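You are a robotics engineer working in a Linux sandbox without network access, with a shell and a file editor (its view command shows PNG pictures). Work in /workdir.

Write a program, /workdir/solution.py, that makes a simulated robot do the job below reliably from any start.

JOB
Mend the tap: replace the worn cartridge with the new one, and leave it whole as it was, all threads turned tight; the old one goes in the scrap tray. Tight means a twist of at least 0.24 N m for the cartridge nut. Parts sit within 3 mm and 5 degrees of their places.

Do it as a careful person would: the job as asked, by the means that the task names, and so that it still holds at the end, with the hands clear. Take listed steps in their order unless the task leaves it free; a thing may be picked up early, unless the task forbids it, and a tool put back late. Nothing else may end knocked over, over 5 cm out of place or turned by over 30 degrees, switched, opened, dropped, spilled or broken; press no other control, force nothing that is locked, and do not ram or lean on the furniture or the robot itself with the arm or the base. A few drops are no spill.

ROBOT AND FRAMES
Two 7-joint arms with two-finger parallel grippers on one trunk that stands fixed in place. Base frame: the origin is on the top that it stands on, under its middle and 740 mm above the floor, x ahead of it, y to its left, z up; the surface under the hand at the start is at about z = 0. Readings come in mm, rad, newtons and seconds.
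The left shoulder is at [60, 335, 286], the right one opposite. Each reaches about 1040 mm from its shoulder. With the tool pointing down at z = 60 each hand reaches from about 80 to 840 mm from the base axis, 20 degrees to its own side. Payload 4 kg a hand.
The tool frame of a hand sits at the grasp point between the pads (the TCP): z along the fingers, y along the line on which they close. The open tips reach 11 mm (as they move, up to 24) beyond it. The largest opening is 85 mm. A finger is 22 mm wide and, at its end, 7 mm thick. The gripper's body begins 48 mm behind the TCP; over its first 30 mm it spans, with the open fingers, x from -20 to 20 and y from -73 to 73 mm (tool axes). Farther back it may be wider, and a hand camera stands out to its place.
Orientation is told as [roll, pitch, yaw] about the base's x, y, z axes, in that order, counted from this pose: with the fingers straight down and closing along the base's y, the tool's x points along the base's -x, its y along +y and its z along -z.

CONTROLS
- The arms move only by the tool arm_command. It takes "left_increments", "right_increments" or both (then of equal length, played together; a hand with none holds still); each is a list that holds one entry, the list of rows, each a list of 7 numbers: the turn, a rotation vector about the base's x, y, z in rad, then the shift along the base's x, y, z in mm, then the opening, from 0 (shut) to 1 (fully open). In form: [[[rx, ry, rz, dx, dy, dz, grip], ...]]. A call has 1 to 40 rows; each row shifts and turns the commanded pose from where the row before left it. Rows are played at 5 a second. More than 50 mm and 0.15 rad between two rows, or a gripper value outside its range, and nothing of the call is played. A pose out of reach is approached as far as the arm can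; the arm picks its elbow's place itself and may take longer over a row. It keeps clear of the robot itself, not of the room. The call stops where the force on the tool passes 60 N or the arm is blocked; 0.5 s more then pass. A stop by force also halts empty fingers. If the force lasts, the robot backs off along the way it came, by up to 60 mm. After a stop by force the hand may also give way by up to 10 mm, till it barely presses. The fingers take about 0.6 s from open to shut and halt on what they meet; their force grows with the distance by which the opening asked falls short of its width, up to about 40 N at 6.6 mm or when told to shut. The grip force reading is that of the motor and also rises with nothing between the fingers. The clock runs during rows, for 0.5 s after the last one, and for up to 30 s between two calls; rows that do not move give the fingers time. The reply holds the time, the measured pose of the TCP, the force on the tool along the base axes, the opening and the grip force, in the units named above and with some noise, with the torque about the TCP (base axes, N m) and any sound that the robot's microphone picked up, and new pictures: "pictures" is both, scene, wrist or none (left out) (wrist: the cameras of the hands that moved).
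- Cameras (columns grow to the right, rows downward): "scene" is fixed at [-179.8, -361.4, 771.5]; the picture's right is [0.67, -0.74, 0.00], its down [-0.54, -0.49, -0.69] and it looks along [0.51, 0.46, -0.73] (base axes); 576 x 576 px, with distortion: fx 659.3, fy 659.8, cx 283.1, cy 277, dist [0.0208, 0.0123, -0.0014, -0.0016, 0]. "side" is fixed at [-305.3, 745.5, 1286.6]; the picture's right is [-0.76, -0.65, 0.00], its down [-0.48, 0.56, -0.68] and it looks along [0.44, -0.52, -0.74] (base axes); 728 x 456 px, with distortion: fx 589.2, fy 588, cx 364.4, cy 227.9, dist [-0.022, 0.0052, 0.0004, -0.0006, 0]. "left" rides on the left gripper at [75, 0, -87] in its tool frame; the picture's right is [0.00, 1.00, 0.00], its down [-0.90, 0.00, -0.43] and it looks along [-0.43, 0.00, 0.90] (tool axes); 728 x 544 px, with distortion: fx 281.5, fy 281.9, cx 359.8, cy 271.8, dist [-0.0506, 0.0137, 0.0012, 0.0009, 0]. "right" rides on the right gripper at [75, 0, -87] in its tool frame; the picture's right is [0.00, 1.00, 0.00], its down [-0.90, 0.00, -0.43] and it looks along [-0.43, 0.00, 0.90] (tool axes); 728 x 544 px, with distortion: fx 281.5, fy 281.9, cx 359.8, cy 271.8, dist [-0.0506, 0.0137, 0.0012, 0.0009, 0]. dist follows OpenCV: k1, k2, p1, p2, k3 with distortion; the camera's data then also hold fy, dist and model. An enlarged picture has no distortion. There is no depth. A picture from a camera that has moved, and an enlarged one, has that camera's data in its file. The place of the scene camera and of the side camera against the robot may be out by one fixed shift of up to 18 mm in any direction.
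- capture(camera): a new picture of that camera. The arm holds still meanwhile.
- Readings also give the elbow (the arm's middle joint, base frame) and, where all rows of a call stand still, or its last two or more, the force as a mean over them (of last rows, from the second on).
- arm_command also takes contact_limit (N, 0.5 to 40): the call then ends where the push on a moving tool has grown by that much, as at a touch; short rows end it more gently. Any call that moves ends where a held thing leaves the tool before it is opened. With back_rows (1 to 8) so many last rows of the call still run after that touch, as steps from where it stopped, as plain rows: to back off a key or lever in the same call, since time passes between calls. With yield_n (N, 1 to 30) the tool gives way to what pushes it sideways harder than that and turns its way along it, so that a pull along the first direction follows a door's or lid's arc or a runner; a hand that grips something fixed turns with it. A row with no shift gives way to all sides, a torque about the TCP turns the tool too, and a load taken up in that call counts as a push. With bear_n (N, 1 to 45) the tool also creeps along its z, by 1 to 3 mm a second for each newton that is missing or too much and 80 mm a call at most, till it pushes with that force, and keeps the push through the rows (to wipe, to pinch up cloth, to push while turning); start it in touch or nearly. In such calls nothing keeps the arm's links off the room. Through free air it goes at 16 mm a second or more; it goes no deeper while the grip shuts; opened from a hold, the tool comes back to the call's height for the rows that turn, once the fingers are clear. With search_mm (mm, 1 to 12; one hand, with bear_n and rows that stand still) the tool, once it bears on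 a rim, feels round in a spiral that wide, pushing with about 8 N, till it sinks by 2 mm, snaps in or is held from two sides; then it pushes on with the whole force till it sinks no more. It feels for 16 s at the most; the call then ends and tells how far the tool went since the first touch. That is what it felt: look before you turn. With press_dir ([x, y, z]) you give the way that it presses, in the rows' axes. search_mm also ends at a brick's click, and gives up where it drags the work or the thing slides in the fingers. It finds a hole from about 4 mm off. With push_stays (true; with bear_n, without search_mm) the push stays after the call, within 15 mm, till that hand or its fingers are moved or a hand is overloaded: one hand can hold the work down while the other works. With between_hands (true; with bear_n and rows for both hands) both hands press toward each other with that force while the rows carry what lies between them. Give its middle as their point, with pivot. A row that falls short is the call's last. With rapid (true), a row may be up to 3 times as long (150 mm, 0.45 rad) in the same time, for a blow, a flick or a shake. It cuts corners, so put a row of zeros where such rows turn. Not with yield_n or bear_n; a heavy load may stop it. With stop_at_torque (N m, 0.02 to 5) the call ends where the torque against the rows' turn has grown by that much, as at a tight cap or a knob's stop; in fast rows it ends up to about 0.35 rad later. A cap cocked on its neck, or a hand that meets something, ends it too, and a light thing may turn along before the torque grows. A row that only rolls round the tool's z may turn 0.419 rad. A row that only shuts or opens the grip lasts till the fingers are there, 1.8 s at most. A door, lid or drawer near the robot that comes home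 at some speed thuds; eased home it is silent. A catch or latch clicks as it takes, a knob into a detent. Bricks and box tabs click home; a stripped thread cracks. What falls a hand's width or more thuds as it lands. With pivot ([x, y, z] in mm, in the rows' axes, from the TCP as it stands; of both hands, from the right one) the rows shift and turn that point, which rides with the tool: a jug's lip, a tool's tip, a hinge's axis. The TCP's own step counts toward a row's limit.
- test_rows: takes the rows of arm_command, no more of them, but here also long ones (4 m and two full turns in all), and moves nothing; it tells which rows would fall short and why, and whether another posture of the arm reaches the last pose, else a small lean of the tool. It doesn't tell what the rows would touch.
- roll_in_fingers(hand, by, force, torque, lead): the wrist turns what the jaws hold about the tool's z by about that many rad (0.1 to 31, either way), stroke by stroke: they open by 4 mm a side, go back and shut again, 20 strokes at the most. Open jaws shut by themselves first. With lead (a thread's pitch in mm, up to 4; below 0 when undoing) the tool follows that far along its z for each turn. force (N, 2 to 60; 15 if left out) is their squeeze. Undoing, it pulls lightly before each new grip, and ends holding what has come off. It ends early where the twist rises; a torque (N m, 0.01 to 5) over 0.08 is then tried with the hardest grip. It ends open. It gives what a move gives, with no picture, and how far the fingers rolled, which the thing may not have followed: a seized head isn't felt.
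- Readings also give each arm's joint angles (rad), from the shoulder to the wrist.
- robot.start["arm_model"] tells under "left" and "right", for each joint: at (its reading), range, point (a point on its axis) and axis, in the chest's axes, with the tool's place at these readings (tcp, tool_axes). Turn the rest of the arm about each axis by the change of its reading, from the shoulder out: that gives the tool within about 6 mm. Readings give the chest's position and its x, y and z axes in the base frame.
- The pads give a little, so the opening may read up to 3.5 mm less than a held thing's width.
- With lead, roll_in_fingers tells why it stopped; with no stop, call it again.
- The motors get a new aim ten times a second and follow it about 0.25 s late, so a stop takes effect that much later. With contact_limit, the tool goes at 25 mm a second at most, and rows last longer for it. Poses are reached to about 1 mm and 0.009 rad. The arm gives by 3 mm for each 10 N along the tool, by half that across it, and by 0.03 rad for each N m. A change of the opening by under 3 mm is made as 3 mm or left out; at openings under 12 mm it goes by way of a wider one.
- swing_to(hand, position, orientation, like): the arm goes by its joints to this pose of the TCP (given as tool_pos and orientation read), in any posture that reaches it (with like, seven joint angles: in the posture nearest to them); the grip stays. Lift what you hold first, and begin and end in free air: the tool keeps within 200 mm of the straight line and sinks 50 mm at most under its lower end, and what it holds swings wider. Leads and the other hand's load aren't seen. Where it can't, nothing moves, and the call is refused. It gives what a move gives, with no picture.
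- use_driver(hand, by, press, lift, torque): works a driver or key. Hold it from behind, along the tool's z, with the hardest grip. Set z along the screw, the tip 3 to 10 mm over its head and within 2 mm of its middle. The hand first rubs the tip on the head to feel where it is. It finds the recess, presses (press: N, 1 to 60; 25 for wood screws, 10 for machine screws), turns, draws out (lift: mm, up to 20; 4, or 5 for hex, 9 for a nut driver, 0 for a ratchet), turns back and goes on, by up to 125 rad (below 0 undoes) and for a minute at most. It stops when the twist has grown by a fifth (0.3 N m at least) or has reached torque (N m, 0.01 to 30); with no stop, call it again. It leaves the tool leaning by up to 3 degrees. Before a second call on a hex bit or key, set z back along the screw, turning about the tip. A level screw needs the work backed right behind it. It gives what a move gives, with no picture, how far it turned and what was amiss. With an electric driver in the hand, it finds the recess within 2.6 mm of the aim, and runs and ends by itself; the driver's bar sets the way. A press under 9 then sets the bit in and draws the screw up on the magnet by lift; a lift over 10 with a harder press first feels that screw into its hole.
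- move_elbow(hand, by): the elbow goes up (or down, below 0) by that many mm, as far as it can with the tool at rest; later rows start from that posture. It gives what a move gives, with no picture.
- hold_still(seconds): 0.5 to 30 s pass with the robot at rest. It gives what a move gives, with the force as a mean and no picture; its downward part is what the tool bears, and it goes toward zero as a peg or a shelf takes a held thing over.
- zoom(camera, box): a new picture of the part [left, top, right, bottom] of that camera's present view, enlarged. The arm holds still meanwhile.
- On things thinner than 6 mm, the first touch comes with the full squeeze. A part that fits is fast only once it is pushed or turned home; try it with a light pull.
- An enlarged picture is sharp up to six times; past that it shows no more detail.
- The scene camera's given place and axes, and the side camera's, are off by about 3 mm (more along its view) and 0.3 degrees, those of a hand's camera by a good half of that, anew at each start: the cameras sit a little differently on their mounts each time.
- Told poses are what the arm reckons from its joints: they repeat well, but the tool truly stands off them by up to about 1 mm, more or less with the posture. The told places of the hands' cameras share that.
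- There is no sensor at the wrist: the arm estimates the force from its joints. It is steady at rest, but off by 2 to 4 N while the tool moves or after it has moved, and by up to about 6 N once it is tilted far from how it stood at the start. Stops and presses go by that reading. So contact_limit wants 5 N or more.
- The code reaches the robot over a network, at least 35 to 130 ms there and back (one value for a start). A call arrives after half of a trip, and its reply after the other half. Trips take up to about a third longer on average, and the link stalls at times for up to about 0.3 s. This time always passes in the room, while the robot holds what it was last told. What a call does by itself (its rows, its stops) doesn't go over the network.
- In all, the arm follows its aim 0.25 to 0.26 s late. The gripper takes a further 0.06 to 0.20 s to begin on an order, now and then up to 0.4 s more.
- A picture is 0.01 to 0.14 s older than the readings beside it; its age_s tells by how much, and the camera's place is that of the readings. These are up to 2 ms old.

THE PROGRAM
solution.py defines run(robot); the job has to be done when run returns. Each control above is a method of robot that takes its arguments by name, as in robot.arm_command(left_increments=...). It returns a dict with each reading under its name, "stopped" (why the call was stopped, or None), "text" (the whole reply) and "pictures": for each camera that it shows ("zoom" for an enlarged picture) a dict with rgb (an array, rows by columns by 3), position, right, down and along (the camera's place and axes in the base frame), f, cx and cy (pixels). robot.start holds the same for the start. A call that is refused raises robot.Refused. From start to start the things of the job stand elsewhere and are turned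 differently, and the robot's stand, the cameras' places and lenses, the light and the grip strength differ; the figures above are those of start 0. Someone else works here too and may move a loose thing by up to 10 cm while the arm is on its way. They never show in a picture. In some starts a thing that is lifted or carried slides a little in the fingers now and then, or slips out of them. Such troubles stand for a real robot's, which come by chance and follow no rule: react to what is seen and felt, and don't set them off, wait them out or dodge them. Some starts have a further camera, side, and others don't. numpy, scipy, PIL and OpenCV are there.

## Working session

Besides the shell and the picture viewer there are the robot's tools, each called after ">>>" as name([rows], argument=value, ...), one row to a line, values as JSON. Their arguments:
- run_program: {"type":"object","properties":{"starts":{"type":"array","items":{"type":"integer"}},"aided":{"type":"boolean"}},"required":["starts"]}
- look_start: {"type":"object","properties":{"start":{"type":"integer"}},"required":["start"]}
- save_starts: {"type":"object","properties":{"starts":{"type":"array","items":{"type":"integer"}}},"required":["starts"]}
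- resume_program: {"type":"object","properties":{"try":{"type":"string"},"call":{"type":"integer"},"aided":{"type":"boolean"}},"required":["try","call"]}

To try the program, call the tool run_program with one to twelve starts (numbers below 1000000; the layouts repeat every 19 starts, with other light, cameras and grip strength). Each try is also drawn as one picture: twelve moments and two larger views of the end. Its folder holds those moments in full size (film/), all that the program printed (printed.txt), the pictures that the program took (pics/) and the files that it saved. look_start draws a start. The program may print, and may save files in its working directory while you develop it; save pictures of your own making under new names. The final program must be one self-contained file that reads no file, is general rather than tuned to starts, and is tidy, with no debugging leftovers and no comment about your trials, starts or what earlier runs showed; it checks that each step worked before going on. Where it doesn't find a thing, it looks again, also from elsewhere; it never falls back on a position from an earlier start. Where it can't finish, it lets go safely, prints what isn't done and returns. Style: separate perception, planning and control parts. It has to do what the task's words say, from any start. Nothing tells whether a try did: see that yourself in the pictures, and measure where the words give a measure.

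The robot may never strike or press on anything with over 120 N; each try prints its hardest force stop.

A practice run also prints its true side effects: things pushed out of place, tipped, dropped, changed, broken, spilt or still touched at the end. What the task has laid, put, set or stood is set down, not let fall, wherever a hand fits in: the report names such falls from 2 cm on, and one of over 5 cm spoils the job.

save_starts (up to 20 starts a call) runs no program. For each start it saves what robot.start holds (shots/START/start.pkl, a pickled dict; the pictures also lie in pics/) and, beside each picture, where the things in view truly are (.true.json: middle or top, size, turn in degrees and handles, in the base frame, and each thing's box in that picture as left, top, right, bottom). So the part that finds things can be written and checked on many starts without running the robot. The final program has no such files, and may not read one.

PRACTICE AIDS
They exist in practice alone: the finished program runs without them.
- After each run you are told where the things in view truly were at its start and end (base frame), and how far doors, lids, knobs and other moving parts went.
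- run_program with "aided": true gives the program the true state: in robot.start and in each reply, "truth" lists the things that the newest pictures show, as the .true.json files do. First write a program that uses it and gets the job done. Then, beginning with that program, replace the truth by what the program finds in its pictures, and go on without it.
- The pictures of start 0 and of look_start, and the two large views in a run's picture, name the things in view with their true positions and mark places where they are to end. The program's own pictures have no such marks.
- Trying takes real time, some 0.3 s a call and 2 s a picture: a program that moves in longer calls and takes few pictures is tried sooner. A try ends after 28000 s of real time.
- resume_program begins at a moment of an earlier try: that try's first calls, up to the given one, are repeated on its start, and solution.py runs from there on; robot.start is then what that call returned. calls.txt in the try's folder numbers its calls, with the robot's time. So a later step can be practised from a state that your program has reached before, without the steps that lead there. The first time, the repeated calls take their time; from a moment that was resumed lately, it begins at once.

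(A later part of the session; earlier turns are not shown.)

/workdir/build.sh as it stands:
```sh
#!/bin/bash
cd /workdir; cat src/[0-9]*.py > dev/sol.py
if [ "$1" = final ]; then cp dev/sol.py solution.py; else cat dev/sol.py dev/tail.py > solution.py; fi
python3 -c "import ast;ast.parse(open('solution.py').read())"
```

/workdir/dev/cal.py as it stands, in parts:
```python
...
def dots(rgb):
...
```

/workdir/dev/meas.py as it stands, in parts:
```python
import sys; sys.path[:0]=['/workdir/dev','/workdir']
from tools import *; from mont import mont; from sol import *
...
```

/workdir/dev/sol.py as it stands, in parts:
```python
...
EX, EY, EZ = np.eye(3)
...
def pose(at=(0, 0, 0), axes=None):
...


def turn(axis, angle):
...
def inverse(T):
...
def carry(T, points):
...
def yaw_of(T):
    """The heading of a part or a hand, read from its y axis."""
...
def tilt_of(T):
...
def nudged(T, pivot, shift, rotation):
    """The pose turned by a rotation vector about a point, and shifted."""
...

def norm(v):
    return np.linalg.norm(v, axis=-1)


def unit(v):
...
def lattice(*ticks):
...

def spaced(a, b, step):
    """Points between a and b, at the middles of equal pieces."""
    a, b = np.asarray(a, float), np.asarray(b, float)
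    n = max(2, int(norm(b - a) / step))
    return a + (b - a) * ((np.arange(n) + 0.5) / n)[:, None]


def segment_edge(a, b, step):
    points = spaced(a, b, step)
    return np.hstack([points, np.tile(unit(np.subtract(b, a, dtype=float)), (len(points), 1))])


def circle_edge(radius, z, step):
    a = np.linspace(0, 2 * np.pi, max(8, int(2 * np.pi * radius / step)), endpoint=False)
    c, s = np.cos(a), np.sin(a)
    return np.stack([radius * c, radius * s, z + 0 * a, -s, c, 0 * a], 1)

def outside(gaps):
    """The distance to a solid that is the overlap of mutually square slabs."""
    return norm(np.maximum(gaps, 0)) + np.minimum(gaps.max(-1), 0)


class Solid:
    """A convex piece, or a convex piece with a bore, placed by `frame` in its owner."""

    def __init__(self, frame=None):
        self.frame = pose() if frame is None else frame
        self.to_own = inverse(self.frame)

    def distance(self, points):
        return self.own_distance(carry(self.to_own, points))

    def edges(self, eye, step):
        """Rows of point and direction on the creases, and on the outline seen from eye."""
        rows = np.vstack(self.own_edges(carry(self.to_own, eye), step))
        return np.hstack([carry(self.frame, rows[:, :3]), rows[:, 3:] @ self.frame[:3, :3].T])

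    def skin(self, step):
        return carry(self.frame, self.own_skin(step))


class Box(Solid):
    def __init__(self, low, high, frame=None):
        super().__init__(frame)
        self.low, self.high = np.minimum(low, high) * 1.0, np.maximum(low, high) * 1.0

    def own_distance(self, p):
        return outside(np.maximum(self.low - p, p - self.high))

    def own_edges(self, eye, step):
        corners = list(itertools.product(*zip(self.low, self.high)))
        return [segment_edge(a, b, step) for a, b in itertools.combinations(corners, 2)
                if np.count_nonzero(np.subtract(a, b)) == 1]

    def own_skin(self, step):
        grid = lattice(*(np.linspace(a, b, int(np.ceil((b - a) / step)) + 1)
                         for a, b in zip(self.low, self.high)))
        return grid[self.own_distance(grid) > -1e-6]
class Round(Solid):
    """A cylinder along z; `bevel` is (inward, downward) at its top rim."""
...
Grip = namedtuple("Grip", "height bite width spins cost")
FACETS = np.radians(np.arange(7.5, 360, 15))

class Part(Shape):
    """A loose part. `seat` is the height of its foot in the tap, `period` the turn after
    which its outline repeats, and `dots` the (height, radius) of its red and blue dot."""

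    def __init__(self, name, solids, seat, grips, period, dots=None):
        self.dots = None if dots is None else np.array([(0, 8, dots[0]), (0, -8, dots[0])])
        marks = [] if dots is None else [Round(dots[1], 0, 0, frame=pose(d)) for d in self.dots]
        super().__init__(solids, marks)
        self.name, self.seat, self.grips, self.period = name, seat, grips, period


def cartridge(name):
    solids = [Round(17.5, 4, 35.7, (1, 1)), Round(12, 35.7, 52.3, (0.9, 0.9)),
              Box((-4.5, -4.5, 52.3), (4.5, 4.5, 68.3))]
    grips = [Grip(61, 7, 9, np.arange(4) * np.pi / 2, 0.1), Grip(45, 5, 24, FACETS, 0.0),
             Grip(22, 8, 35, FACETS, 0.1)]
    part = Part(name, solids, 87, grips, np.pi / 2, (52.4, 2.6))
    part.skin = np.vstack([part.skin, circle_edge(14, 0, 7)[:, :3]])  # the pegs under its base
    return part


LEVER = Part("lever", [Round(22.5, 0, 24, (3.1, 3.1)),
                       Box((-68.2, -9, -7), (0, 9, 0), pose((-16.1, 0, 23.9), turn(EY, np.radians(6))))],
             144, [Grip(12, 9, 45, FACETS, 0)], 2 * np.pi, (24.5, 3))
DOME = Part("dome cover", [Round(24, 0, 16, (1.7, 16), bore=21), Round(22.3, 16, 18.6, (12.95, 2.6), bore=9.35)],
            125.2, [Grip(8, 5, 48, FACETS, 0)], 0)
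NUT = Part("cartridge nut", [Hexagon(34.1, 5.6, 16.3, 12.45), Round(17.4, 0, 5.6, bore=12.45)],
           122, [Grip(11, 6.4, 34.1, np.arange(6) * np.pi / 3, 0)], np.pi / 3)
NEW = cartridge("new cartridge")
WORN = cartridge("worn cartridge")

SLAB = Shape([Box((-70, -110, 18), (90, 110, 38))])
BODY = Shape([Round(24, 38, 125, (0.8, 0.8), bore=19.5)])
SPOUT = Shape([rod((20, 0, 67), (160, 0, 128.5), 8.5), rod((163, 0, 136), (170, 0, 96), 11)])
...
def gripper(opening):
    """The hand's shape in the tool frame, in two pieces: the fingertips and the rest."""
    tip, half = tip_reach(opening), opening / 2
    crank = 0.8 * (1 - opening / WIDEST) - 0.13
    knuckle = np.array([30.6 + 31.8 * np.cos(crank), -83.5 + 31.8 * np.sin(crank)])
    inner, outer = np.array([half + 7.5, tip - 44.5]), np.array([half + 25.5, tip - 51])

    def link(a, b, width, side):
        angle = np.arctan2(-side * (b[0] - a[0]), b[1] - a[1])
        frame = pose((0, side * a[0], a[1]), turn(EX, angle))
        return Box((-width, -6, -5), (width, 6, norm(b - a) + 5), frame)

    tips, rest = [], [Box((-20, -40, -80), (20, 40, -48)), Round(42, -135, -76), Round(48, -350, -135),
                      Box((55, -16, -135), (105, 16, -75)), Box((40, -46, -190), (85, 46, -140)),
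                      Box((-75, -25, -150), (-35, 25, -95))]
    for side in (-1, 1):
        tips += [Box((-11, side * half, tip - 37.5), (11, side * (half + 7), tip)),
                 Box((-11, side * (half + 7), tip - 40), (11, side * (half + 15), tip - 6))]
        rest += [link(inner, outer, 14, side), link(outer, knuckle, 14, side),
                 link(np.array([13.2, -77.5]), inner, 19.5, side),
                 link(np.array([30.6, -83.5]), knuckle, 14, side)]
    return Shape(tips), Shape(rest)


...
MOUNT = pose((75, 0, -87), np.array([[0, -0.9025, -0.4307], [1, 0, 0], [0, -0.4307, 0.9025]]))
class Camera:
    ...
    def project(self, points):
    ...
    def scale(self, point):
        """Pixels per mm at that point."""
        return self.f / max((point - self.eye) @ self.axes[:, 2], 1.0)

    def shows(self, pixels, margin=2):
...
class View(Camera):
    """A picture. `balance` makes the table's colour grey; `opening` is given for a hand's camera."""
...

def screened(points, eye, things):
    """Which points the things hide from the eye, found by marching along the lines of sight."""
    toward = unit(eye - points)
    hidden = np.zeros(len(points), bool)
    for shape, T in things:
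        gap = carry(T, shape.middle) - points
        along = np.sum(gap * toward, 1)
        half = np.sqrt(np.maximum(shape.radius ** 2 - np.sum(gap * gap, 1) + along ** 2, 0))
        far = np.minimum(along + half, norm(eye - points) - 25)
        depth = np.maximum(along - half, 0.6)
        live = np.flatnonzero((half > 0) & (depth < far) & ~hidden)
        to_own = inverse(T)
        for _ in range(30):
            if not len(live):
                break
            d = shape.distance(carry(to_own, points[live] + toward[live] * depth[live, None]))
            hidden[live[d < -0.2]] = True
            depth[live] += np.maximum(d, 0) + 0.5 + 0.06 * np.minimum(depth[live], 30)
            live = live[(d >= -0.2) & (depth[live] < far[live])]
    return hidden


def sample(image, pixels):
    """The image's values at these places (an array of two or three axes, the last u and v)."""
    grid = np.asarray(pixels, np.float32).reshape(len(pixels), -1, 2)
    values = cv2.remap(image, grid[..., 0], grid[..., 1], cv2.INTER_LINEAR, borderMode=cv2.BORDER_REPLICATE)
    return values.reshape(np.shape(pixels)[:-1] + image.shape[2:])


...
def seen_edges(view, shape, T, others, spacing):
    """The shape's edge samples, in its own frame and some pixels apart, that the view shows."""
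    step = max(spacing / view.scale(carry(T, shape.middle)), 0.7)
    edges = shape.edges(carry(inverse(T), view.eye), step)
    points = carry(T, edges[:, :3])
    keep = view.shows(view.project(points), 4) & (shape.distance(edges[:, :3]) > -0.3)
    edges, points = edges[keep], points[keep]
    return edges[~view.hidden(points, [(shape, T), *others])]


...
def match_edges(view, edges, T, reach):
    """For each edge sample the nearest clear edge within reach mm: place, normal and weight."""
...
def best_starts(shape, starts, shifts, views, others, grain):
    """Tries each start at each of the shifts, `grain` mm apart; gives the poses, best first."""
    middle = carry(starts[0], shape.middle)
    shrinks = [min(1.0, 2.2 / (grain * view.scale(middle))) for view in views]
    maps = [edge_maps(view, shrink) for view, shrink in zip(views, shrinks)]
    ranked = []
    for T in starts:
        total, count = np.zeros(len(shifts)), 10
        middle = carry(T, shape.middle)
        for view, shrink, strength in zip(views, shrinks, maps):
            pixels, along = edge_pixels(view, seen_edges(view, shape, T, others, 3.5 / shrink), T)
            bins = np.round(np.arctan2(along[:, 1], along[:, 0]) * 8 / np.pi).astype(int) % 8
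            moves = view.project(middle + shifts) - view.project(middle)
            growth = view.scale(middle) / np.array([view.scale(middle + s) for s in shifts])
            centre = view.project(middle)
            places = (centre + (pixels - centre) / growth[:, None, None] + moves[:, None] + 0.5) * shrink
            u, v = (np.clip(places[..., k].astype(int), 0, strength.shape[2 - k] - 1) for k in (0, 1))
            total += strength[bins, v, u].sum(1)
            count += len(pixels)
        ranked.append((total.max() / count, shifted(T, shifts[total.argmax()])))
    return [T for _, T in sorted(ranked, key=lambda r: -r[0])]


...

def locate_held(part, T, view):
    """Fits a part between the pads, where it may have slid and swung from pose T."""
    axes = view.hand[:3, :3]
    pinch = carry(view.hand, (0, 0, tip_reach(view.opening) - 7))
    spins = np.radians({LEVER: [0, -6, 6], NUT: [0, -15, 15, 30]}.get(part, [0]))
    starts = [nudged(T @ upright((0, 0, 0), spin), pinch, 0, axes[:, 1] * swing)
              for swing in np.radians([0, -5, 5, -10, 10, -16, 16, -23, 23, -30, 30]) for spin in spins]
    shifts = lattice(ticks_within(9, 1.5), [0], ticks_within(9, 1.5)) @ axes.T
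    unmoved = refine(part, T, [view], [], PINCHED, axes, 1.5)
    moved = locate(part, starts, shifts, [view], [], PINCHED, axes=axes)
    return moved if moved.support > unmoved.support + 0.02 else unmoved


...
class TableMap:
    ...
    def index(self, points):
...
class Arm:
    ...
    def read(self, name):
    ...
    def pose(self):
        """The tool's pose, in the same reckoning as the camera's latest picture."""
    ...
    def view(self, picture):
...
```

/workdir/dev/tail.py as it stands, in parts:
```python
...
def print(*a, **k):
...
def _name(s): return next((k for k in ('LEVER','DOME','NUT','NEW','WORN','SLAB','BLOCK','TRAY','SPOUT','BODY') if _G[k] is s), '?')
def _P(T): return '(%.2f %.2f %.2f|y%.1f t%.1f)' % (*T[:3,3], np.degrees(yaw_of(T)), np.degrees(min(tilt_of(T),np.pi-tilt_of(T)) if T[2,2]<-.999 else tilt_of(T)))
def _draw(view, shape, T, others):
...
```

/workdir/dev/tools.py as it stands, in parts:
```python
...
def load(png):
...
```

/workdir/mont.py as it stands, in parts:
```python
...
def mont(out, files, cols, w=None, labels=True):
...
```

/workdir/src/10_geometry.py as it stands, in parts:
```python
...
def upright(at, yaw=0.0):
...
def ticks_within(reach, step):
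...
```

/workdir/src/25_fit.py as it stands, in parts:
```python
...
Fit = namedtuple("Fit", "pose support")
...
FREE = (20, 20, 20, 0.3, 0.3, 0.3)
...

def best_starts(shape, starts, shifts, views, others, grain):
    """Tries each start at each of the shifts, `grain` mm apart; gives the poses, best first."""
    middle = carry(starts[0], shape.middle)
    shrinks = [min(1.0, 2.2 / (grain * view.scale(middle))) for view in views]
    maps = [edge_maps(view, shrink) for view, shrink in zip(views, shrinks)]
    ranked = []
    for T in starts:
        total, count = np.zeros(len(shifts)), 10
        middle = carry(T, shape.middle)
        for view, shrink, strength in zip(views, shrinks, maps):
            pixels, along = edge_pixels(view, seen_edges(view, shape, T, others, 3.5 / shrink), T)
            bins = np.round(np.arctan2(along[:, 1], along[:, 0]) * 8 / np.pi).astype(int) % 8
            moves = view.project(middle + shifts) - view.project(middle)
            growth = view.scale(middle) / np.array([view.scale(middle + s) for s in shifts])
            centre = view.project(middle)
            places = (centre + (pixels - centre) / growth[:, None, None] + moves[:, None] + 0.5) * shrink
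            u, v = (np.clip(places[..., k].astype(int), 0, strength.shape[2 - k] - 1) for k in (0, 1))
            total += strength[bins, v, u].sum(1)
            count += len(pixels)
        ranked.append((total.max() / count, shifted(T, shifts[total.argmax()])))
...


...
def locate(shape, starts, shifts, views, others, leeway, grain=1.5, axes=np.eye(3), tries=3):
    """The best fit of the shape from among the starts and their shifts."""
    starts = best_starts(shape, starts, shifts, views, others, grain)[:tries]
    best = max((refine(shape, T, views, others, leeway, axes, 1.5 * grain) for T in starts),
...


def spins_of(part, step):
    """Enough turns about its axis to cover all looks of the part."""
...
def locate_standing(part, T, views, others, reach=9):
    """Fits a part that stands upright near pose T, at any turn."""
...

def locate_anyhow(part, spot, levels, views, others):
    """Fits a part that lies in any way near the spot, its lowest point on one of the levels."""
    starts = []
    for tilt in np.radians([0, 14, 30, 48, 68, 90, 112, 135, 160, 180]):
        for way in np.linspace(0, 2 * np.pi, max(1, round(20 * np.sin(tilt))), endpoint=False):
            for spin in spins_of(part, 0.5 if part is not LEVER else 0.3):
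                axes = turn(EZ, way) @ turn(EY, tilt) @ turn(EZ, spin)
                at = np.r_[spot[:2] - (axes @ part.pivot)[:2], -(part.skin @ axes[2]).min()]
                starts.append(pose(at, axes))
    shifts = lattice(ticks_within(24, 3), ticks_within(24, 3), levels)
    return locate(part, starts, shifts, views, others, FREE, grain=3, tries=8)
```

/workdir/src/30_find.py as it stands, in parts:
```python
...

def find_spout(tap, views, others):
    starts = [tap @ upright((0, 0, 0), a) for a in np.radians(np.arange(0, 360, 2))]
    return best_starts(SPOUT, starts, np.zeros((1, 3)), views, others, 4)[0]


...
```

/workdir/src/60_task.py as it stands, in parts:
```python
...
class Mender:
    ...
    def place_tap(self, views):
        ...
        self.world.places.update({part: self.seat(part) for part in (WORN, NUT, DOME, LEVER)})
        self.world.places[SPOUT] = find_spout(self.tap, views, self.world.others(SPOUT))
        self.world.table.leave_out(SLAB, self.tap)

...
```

View /workdir/m.png

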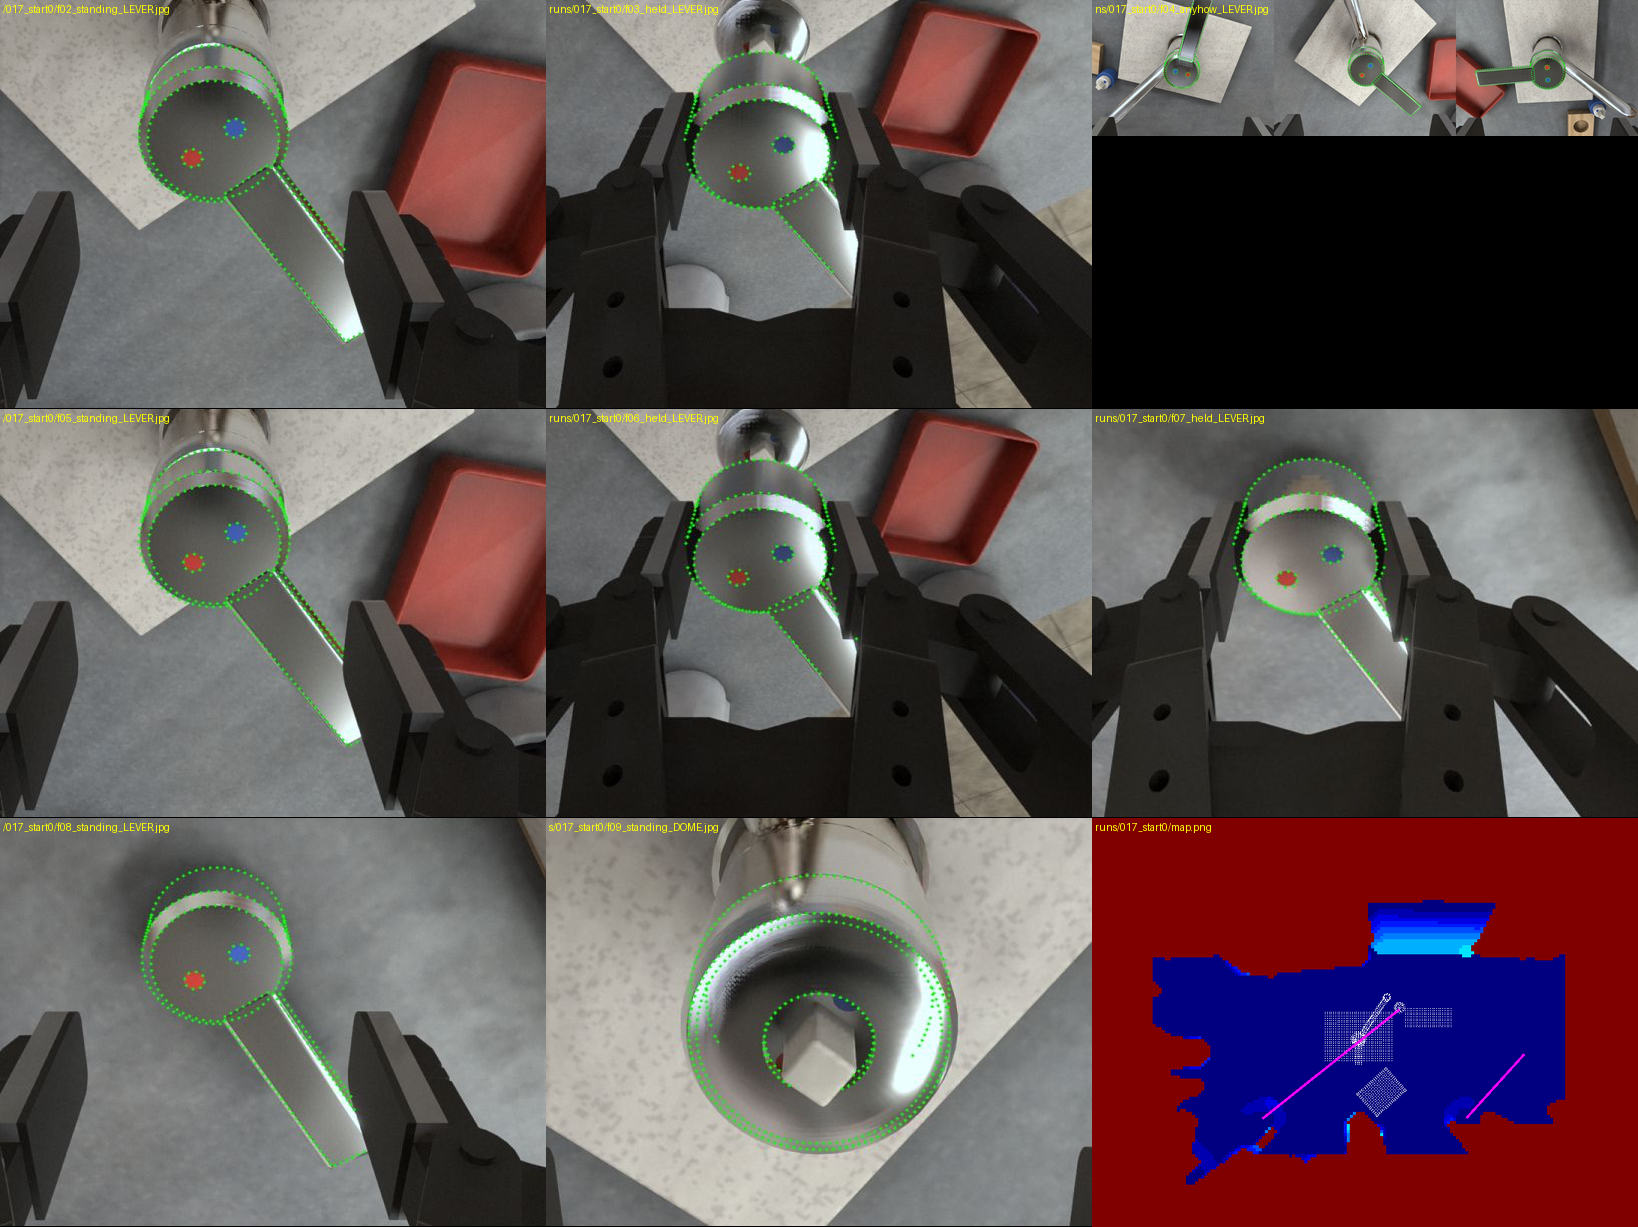

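```bash
cd /workdir && python3 - <<'E'
s=open('src/10_geometry.py').read()
a=s.index('def outside(gaps):')
s=s[:a]+'''def outside(gaps):
    """The distance to a solid that is the overlap of mutually square slabs."""
    return norm(np.maximum(gaps, 0)) + np.minimum(gaps.max(-1), 0)


def stretch_within(normals, offsets, starts, ways):
    """From where to where, between 0 and 1, the lines start + t * way run inside all planes."""
    closing = ways @ normals.T + 1e-9
    t = (offsets - 0.2 - starts @ normals.T) / closing
    return np.maximum(np.where(closing < 0, t, 0).max(1), 0), np.minimum(np.where(closing > 0, t, 1).min(1), 1)


class Solid:
    """A piece of a shape, placed by `frame` in its owner."""

    def __init__(self, frame=None):
        self.frame = pose() if frame is None else frame
        self.to_own = inverse(self.frame)

    def distance(self, points):
        return self.own_distance(carry(self.to_own, points))

    def blocks(self, starts, ends):
        """Which of the lines from start to end pass through the solid."""
        return self.own_blocks(carry(self.to_own, starts), (ends - starts) @ self.frame[:3, :3])

    def edges(self, eye, step):
        """Rows of point and direction on the creases, and on the outline seen from eye."""
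        rows = np.vstack(self.own_edges(carry(self.to_own, eye), step))
        return np.hstack([carry(self.frame, rows[:, :3]), rows[:, 3:] @ self.frame[:3, :3].T])

    def skin(self, step):
        return carry(self.frame, self.own_skin(step))


class Box(Solid):
    NORMALS = np.vstack([np.eye(3), -np.eye(3)])

    def __init__(self, low, high, frame=None):
        super().__init__(frame)
        self.low, self.high = np.minimum(low, high) * 1.0, np.maximum(low, high) * 1.0
        corners = list(itertools.product(*zip(self.low, self.high)))
        self.creases = [(a, b) for a, b in itertools.combinations(corners, 2)
                        if np.count_nonzero(np.subtract(a, b)) == 1]

    def own_distance(self, p):
        return outside(np.maximum(self.low - p, p - self.high))

    def own_blocks(self, starts, ways):
        enter, leave = stretch_within(self.NORMALS, np.r_[self.high, -self.low], starts, ways)
        return enter < leave

    def own_edges(self, eye, step):
        return [segment_edge(a, b, step) for a, b in self.creases]

    def own_skin(self, step):
        grid = lattice(*(np.linspace(a, b, int(np.ceil((b - a) / step)) + 1)
                         for a, b in zip(self.low, self.high)))
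        return grid[self.own_distance(grid) > -1e-6]


class Lathe(Solid):
    """A solid of revolution about z; `profile` lists (radius, z) anticlockwise round its section."""

    def __init__(self, profile, frame=None):
        super().__init__(frame)
        self.profile = np.array(profile, float)
        a, b = self.profile, np.roll(self.profile, -1, 0)
        faces = (a[:, 0] > 0) | (b[:, 0] > 0)
        self.feet, self.runs = a[faces], (b - a)[faces] + (0, 1e-4)

    def own_distance(self, p):
        r = np.hypot(p[..., 0], p[..., 1])[..., None] - self.feet[:, 0]
        z = p[..., 2:] - self.feet[:, 1]
        dr, dz = self.runs.T
        share = np.clip((r * dr + z * dz) / (dr * dr + dz * dz), 0, 1)
        crossings = np.sum((z / dz >= 0) & (z / dz < 1) & (r < z / dz * dr), -1)
        return np.hypot(r - share * dr, z - share * dz).min(-1) * (1 - 2 * (crossings % 2))

    def own_blocks(self, starts, ways):
        dr, dz = self.runs.T
        share, climb = (starts[:, 2:] - self.feet[:, 1]) / dz, ways[:, 2:] / dz
        radius, growth = self.feet[:, 0] + share * dr, climb * dr
        p, w = starts[:, :2], ways[:, :2]
        a = np.sum(w * w, 1)[:, None] - growth ** 2 + 1e-9
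        b = np.sum(p * w, 1)[:, None] - radius * growth
        square = b * b - a * (np.sum(p * p, 1)[:, None] - radius ** 2)
        t = (-b + np.array([1, -1])[:, None, None] * np.sqrt(np.abs(square))) / a
        on_face = (square > 0) & (np.abs(share + t * climb - 0.5) <= 0.5)
        return np.any(on_face & (t > 2.5 / norm(ways)[:, None]) & (t < 1), (0, 2))

    def own_edges(self, eye, step):
        rows = [circle_edge(r, z, step) for r, z in self.profile if r > 0]
        reach, bearing = np.hypot(eye[0], eye[1]), np.arctan2(eye[1], eye[0])
        for (r, z), (dr, dz) in zip(self.feet, self.runs):
            cosine = (r + (eye[2] - z) * dr / dz) / (reach + 1e-9)
            if dz > 4 and abs(cosine) < 0.7:
                for a in bearing + np.arccos(cosine) * np.array([-1, 1]):
                    way = np.array([np.cos(a), np.sin(a)])
                    rows.append(segment_edge((*(r * way), z), (*((r + dr) * way), z + dz), step))
        return rows

    def own_skin(self, step):
        rims = [foot + run * share for foot, run in zip(self.feet, self.runs)
                for share in np.linspace(0, 1, int(norm(run) / step) + 1, endpoint=False)]
        return np.vstack([circle_edge(r, z, step)[:, :3] for r, z in rims if r > 0])


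class Hexagon(Solid):
    """A bored hexagonal prism along z with two of its flats square to y."""

    def __init__(self, across, z0, z1, bore):
        super().__init__()
        self.z0, self.z1, self.bore = z0, z1, bore
        a = np.arange(7) * np.pi / 3
        self.corners = np.stack([np.cos(a), np.sin(a)], 1) * across / np.sqrt(3)
        self.normals = np.vstack([np.stack([-np.sin(a[:6]), np.cos(a[:6]), np.zeros(6)], 1), EZ, -EZ])
        self.offsets = np.r_[[across / 2] * 6, z1, -z0]

    def own_distance(self, p):
        gaps = p @ self.normals.T - self.offsets
        d = outside(np.stack([gaps[..., :6].max(-1), gaps[..., 6:].max(-1)], -1))
        return np.maximum(d, self.bore - norm(p[..., :2]))

    def own_blocks(self, starts, ways):
        enter, leave = stretch_within(self.normals, self.offsets, starts, ways)
        widest = np.maximum(*(norm((starts + t[:, None] * ways)[:, :2]) for t in (enter, leave)))
        return (enter < leave) & (widest > self.bore + 0.2)

    def own_edges(self, eye, step):
        rows = [circle_edge(self.bore, self.z1, step)]
        for a, b in zip(self.corners, self.corners[1:]):
            rows += [segment_edge((*a, z), (*b, z), step) for z in (self.z0, self.z1)]
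            rows.append(segment_edge((*a, self.z0), (*a, self.z1), step))
        return rows

    def own_skin(self, step):
        corners = [(*c, z) for c in self.corners[:6] for z in (self.z0, self.z1)]
        return np.vstack([corners, np.vstack(self.own_edges(None, step))[:, :3]])


def rod(a, b, radius):
    along, length = unit(np.subtract(b, a, dtype=float)), norm(np.subtract(b, a))
    across = unit(np.cross(along, EZ if abs(along[2]) < 0.9 else EX))
    frame = pose(a, np.stack([across, np.cross(along, across), along], 1))
    return Lathe([(0, 0), (radius, 0), (radius, length), (0, length)], frame)


class Shape:
    """A union of solids. `marks` are painted circles, as (centre, radius), square to z."""

    def __init__(self, solids, marks=()):
        self.solids, self.marks = solids, marks
        self.skin = np.vstack([s.skin(7.0) for s in solids])
        low, high = self.skin.min(0), self.skin.max(0)
        self.middle, self.size = (low + high) / 2, high - low
        self.radius = norm(self.skin - self.middle).max()
        self.pivot = self.middle[2] * EZ

    def distance(self, points):
        return np.min([s.distance(points) for s in self.solids], 0)

    def blocks(self, starts, ends):
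        return np.any([s.blocks(starts, ends) for s in self.solids], 0)

    def edges(self, eye, step):
        marks = [circle_edge(radius, 0, step) + np.r_[centre, 0, 0, 0] for centre, radius in self.marks]
        return np.vstack([s.edges(eye, step) for s in self.solids] + marks)


'''
s=s.replace('''def spaced(a, b, step):
    """Points between a and b, at the middles of equal pieces."""
    a, b = np.asarray(a, float), np.asarray(b, float)
    n = max(2, int(norm(b - a) / step))
    return a + (b - a) * ((np.arange(n) + 0.5) / n)[:, None]


def segment_edge(a, b, step):
    points = spaced(a, b, step)
    return np.hstack([points, np.tile(unit(np.subtract(b, a, dtype=float)), (len(points), 1))])


def circle_edge''','''def spaced(a, b, step):
    """Points between a and b, at the middles of equal pieces."""
    a, b = np.asarray(a, float), np.asarray(b, float)
    n = max(2, int(norm(b - a) / step))
    return a + (b - a) * ((np.arange(n) + 0.5) / n)[:, None]


@functools.lru_cache(maxsize=4096)
def segment_edge(a, b, step):
    points = spaced(a, b, step)
    return np.hstack([points, np.tile(unit(np.subtract(b, a, dtype=float)), (len(points), 1))])


@functools.lru_cache(maxsize=4096)
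def circle_edge''')
s=s.replace('''def norm(v):
    return np.linalg.norm(v, axis=-1)''','''def norm(v):
    return np.sqrt(np.square(v).sum(-1))''')
open('src/10_geometry.py','w').write(s)

s=open('src/20_view.py').read()
a=s.index('def screened('); b=s.index('def sample(')
s=s[:a]+'''def screened(points, eye, things):
    """Which points the (shape, pose) things hide from the eye."""
    toward = unit(eye - points)
    hidden = np.zeros(len(points), bool)
    for shape, T in things:
        gap = carry(T, shape.middle) - points
        aside = gap - toward * np.maximum(np.sum(gap * toward, 1), 0)[:, None]
        live = np.flatnonzero((norm(aside) < shape.radius) & ~hidden)
        if len(live):
            to_own = inverse(T)
            hidden[live] = shape.blocks(carry(to_own, points[live]), carry(to_own, eye - 30 * toward[live]))
    return hidden


'''+s[b:]
s=s.replace('''        """Pixels per mm at that point."""
        return self.f / max((point - self.eye) @ self.axes[:, 2], 1.0)''','''        """Pixels per mm at that point."""
        return self.f / np.maximum((point - self.eye) @ self.axes[:, 2], 1.0)''')
open('src/20_view.py','w').write(s)
s=open('src/25_fit.py').read()
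s=s.replace("growth = view.scale(middle) / np.array([view.scale(middle + s) for s in shifts])","growth = view.scale(middle + shifts) / view.scale(middle)")
s=s.replace("(pixels - centre) / growth[:, None, None]","(pixels - centre) * growth[:, None, None]")
s=s.replace("step = max(spacing / view.scale(carry(T, shape.middle)), 0.7)","step = max(round(4 * spacing / view.scale(carry(T, shape.middle))) / 4, 0.75)")
open('src/25_fit.py','w').write(s)

s=open('src/15_things.py').read()
a=s.index('class Part('); b=s.index('SPOUT =')
s=s[:a]+'''class Part(Shape):
    """A loose part. `seat` is the height of its foot in the tap, `period` the turn after
    which its outline repeats, and `dots` the (height, radius) of its red and blue dot."""

    def __init__(self, name, solids, seat, grips, period, dots=None):
        self.dots = None if dots is None else np.array([(0, 8, dots[0]), (0, -8, dots[0])])
        super().__init__(solids, [] if dots is None else [(centre, dots[1]) for centre in self.dots])
        self.name, self.seat, self.grips, self.period = name, seat, grips, period


def cartridge(name):
    solids = [Lathe([(0, 4), (17.5, 4), (17.5, 34.7), (16.5, 35.7), (12, 35.7), (12, 51.4), (11.1, 52.3), (0, 52.3)]),
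              Box((-4.5, -4.5, 52.3), (4.5, 4.5, 68.3))]
    grips = [Grip(61, 6.5, 9, np.arange(4) * np.pi / 2, 0.1), Grip(46, 5, 24, FACETS, 0.0),
             Grip(22, 8, 35, FACETS, 0.1)]
    part = Part(name, solids, 87, grips, np.pi / 2, (52.4, 2.6))
    part.skin = np.vstack([part.skin, circle_edge(14, 0, 7)[:, :3]])  # the pegs under its base
    return part


LEVER = Part("lever", [Lathe([(0, 0), (22.5, 0), (22.5, 20.9), (19.4, 24), (0, 24)]),
                       Box((-68.2, -9, -7), (0, 9, 0), pose((-16.1, 0, 23.9), turn(EY, np.radians(6))))],
             144, [Grip(12, 7, 45, FACETS[[0, 11, 12, 23]], 0), Grip(12, 7, 45, FACETS, 0.3)], 2 * np.pi, (24.5, 3))
DOME = Part("dome cover", [Lathe([(21, 0), (24, 0), (22.3, 16), (9.35, 18.6), (9.35, 16.6), (20, 15)])],
            125.2, [Grip(9, 5, 47.7, FACETS, 0)], 0)
NUT = Part("cartridge nut", [Hexagon(34.1, 5.6, 16.3, 12.45), Lathe([(12.45, 0), (17.4, 0), (17.4, 6.5), (12.45, 6.5)])],
           122, [Grip(11, 5.5, 34.1, np.arange(6) * np.pi / 3, 0)], np.pi / 3)
NEW = cartridge("new cartridge")
WORN = cartridge("worn cartridge")

SLAB = Shape([Box((-70, -110, 18), (90, 110, 38))])
BODY = Shape([Lathe([(0, 38), (24, 38), (24, 124.2), (23.2, 125), (19.5, 125), (18, 123.5), (18, 87), (0, 87)])])
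'''+s[b:]
s=s.replace("Round(42, -135, -76), Round(48, -350, -135),","rod((0, 0, -135), (0, 0, -76), 42),\n                      rod((0, 0, -350), (0, 0, -135), 48),")
open('src/15_things.py','w').write(s)
E
./build.sh; cat > dev/replay.py <<'E'
import sys,time,glob,pickle; sys.path[:0]=['/workdir/dev','/workdir']
import numpy as np,cv2,sol
from sol import *; from mont import mont
np.set_printoptions(precision=2,suppress=True,linewidth=200)
def P(T): return '(%.2f %.2f %.2f|y%.1f t%.1f)' % (*T[:3,3], np.degrees(yaw_of(T)), np.degrees(tilt_of(T)))
def rec(run,n):
    d=pickle.load(open(glob.glob('/workdir/runs/%03d_*/f%02d.pkl'%(run,n))[0],'rb'))
    d['views']=[View(dict(v['picture'],rgb=cv2.imdecode(v['jpg'],1)),v['slant'],v['balance'],v['opening']) for v in d['views']]
    d['shape']=getattr(sol,d['part']); d['others']=[(getattr(sol,k),T) for k,T in d['others']]
    return d
def redo(d):
    f=getattr(sol,d['fn'])
    if d['fn']=='locate_held': return f(d['shape'],*d['args'],d['views'][0])
    return f(d['shape'],*d['args'],d['views'],d['others'])
def draw(view,shape,T,others=(),sp=9):
    im=np.ascontiguousarray(np.clip(view.rgb,0,255).astype(np.uint8))
    e=seen_edges(view,shape,T,others,sp)
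    for u,v in view.project(carry(T,e[:,:3])): cv2.circle(im,(int(u*8),int(v*8)),11,(0,255,0),-1,cv2.LINE_AA,3)
    return im
def dims(cases,make,d0,reaches=(1.5,1,.8,.7,.7)):
    """cases: list of [views,T,others,free(6 flags)]; joint fit of dims and poses"""
    d=np.array(d0,float)
    for reach in reaches:
        Js=[];rs=[];ws=[]; sh=make(d); alts=[make(d+1e-4*e) for e in np.eye(len(d))]
        for ci,(views,T,others,free) in enumerate(cases):
            for v in views:
                eye=carry(inverse(T),v.eye); E=sh.edges(eye,1.0); Pts=carry(T,E[:,:3])
                keep=v.shows(v.project(Pts),4)&(sh.distance(E[:,:3])>-.3)&~v.hidden(Pts,[(sh,T),*others])
                if keep.sum()<3: continue
                f,n,w=match_edges(v,E[keep],T,reach); s=v.scale(Pts.mean(0))
                res=lambda Q:np.sum((v.project(Q[keep])-f)*n,1)/s
                r0=res(Pts); J=np.zeros((len(r0),len(d)+6*len(cases)))
                for k,a in enumerate(alts):
                    E2=a.edges(eye,1.0)
                    if len(E2)==len(E): J[:,k]=(res(carry(T,E2[:,:3]))-r0)*1e4
                g=np.stack([(res(Pts+.01*e)-r0)*100 for e in np.eye(3)],1)
                J[:,len(d)+6*ci:len(d)+6*ci+6]=np.hstack([g,np.cross(Pts[keep]-T[:3,3],g)/20])*free
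                Js.append(J); rs.append(r0); ws.append(w/(1+(r0/.2)**2))
        J,r,W=np.vstack(Js),np.concatenate(rs),np.concatenate(ws)
        x=-np.linalg.solve(J.T@(J*W[:,None])+np.eye(J.shape[1])*.3,J.T@(r*W)); d+=x[:len(d)]
        for ci,c in enumerate(cases):
            y=x[len(d)+6*ci:][:6]; c[1]=nudged(c[1],c[1][:3,3],y[:3],y[3:]/20)
    print(d,'rms %.3f'%np.sqrt((W*r*r).sum()/W.sum()),[P(c[1]) for c in cases]); return make(d)
E
cat > /tmp/t.py <<'E'
import sys; sys.path[:0]=['/workdir/dev','/workdir']
from replay import *
ims=[]
for n in (1,2,3,4,9,10,11):
    d=rec(17,n); t=time.time(); f=redo(d); print(n,d['fn'],d['part'],P(f.pose),'%.2f'%f.support,'was',P(d['result'][0]),'%.2f'%d['result'][1],'%.1fs'%(time.time()-t))
    if n>=9: ims+=[draw(v,d['shape'],f.pose,d['others']) for v in d['views']]
    if n==1: ims+=[draw(v,d['shape'],f.pose,d['others']) for v in d['views'][:1]]
mont('m.png',ims,3,546)
E
python3 /tmp/t.py
```

```text
1 locate_anyhow NEW (423.92 -114.02 -0.88|y-129.6 t0.2) 0.64 was (423.91 -114.02 -0.82|y-129.5 t0.2) 0.64 7.1s
2 locate_standing LEVER (319.87 21.06 144.00|y1.0 t0.0) 0.72 was (319.86 21.06 144.00|y0.9 t0.0) 0.71 0.4s
3 locate_held LEVER (320.62 21.36 204.69|y1.5 t0.2) 0.77 was (320.58 21.39 204.64|y1.4 t0.3) 0.76 0.2s
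4 locate_anyhow LEVER (320.03 21.33 145.48|y-0.4 t0.9) 0.69 was (320.04 21.27 145.50|y-0.2 t0.8) 0.68 25.3s
9 locate_standing DOME (319.89 21.07 125.20|y-0.4 t0.0) 0.46 was (320.01 21.06 125.20|y-1.1 t0.0) 0.45 0.1s
10 locate_held DOME (320.49 19.57 187.30|y-0.6 t0.0) 0.49 was (320.26 19.90 186.76|y-2.2 t1.4) 0.53 0.2s
11 locate_anyhow DOME (293.52 -6.29 133.96|y39.6 t27.0) 0.09 was (294.46 -7.39 134.04|y41.5 t27.9) 0.09 1.2s
```

View /workdir/m.png

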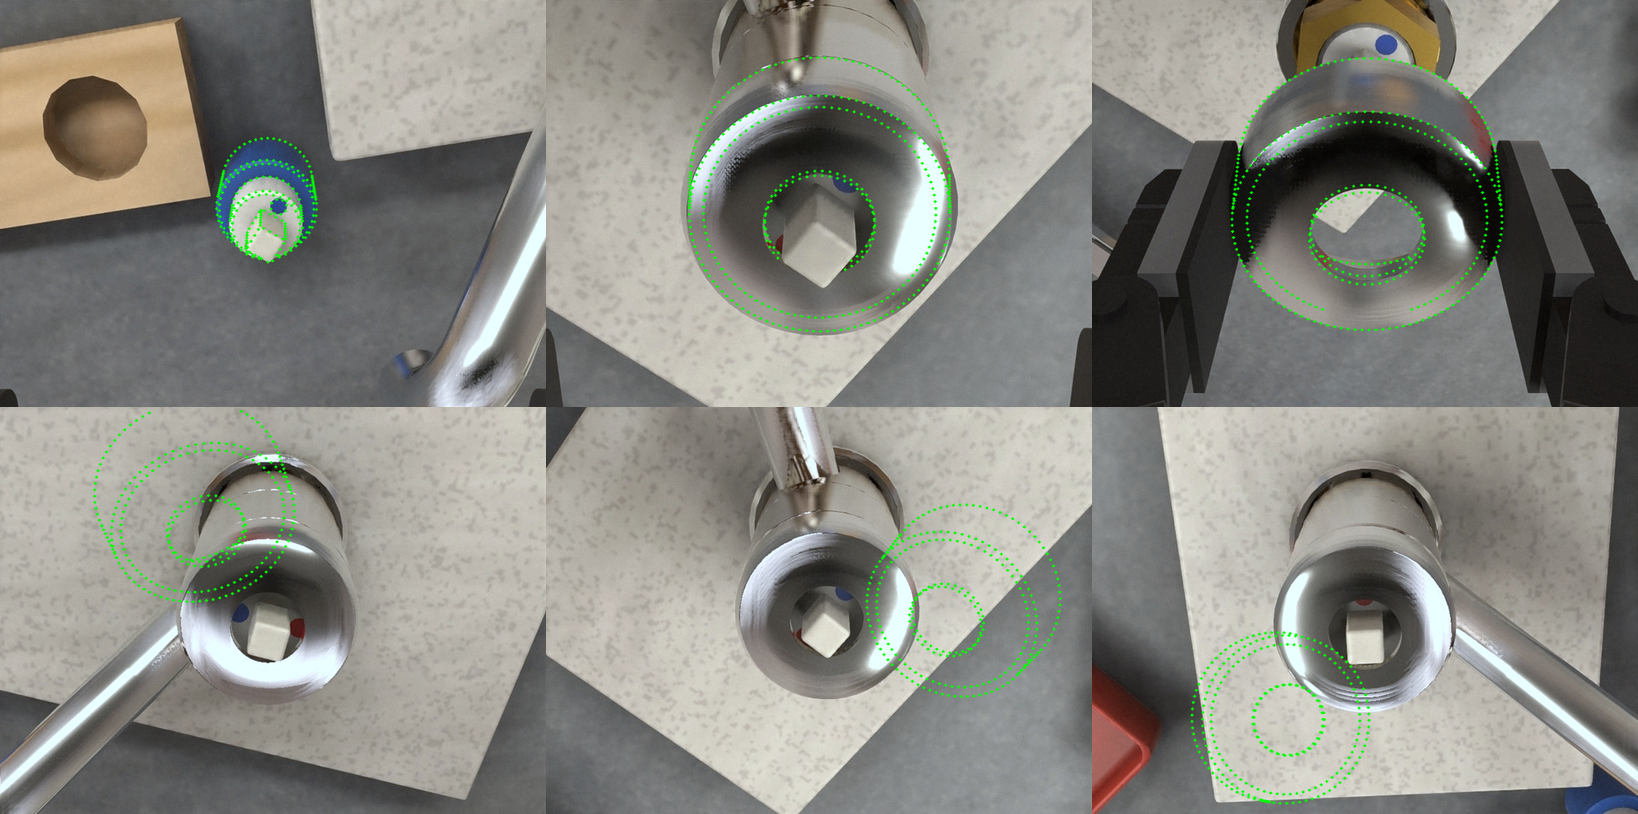

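```bash
cd /workdir && python3 - <<'E'
s=open('src/10_geometry.py').read()
s=s.replace("(t > 2.5 / norm(ways)[:, None])","(t > 1.2 / norm(ways)[:, None])")
open('src/10_geometry.py','w').write(s)
s=open('src/25_fit.py').read()
a=s.index('def locate_anyhow')
s=s[:a]+'''def locate_anyhow(part, spot, levels, views, others):
    """Fits a part that lies in any way near the spot, its lowest point on one of the levels."""
    shifts = lattice(ticks_within(24, 3), ticks_within(24, 3), np.subtract(levels, np.mean(levels)))
    best = Fit(None, 0)
    for tilts in ((0, 13), (28, 46, 68, 90), (112, 135, 160, 180)):
        starts = []
        for tilt in np.radians(tilts):
            for way in np.linspace(0, 2 * np.pi, max(1, round(20 * np.sin(tilt))), endpoint=False):
                for spin in spins_of(part, 0.3 if part is LEVER else 0.5):
                    axes = turn(EZ, way) @ turn(EY, tilt) @ turn(EZ, spin)
                    foot = np.mean(levels) - (part.skin @ axes[2]).min()
                    starts.append(pose(np.r_[spot[:2] - (axes @ part.pivot)[:2], foot], axes))
        fit = locate(part, starts, shifts, views, others, FREE, grain=3, tries=5)
        best = max(best, fit, key=lambda fit: fit.support)
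        if best.support > 0.55:
            break
    return best


'''
s=s.replace("def best_starts(shape, starts, shifts, views, others, grain):","def best_starts(shape, starts, shifts, views, grain):")
s=s.replace("seen_edges(view, shape, T, others, 3.5 / shrink)","seen_edges(view, shape, T, [], 3.5 / shrink)")
s=s.replace("best_starts(shape, starts, shifts, views, others, grain)[:tries]","best_starts(shape, starts, shifts, views, grain)[:tries]")
open('src/25_fit.py','w').write(s)
s=open('src/30_find.py').read()
s=s.replace("def find_spout(tap, views, others):","def find_spout(tap, views):").replace("np.zeros((1, 3)), views, others, 4)","np.zeros((1, 3)), views, 4)")
open('src/30_find.py','w').write(s)
s=open('src/60_task.py').read()
s=s.replace("find_spout(self.tap, views, self.world.others(SPOUT))","find_spout(self.tap, views)")
open('src/60_task.py','w').write(s)
E
./build.sh; cat > /tmp/t.py <<'E'
import sys; sys.path[:0]=['/workdir/dev','/workdir']
from replay import *
from scipy.spatial.transform import Rotation
d11=rec(17,11); t=time.time(); f=redo(d11); print(P(f.pose),f.support,time.time()-t)
D=pickle.load(open('runs/015_start0/parts0.pkl','rb')); Rm=MOUNT[:3,:3]
slant=pose(Rm.T@[-0.215,0.349,-2.05],Rm.T@Rotation.from_rotvec(np.radians([-0.133,-0.088,0.023])).as_matrix()@Rm)
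V={k:[View(d['zoom'],slant,1.0,float(d['w'])) for d in D[k]] for k in ['worn','new','nut','lever','dome']}
d9,d10=rec(17,9),rec(17,10)
T0=locate_standing(DOME,upright((250,-200,0)),V['dome'],[]).pose
cases=[[V['dome'],T0,[],[1,1,0,0,0,0]],[d9['views'],d9['result'][0],d9['others'],[1,1,0,0,0,0]],[d10['views'],d10['result'][0],[],[1,1,1,1,1,0]],[d11['views'],f.pose,d11['others'],[1,1,1,1,1,0]]]
mk=lambda d:Shape([Lathe([(21,0),(d[0],0),(d[1],d[2]),(d[3],d[4]),(d[5],d[6]),(d[5],d[7]),(20,14)])])
sh=dims(cases,mk,[24.01,23.61,12.01,22.31,16.01,9.35,18.6,16.6])
ims=[draw(c[0][0],sh,c[1],c[2],18)[20:520,110:610] for c in cases[:3]]
mont('m.png',ims,3,600)
E
python3 /tmp/t.py
```

```text
(320.01 20.91 125.87|y-0.0 t1.0) 0.5798571672245056 0.7235379219055176
[23.99 23.81 12.12 22.55 16.85  9.46 18.54 15.54] rms 0.142 ['(250.16 -199.73 0.00|y-1.3 t0.0)', '(319.98 21.05 125.20|y-1.1 t0.0)', '(320.15 20.03 185.61|y-2.2 t0.0)', '(319.88 20.77 125.65|y-0.0 t0.4)']
```

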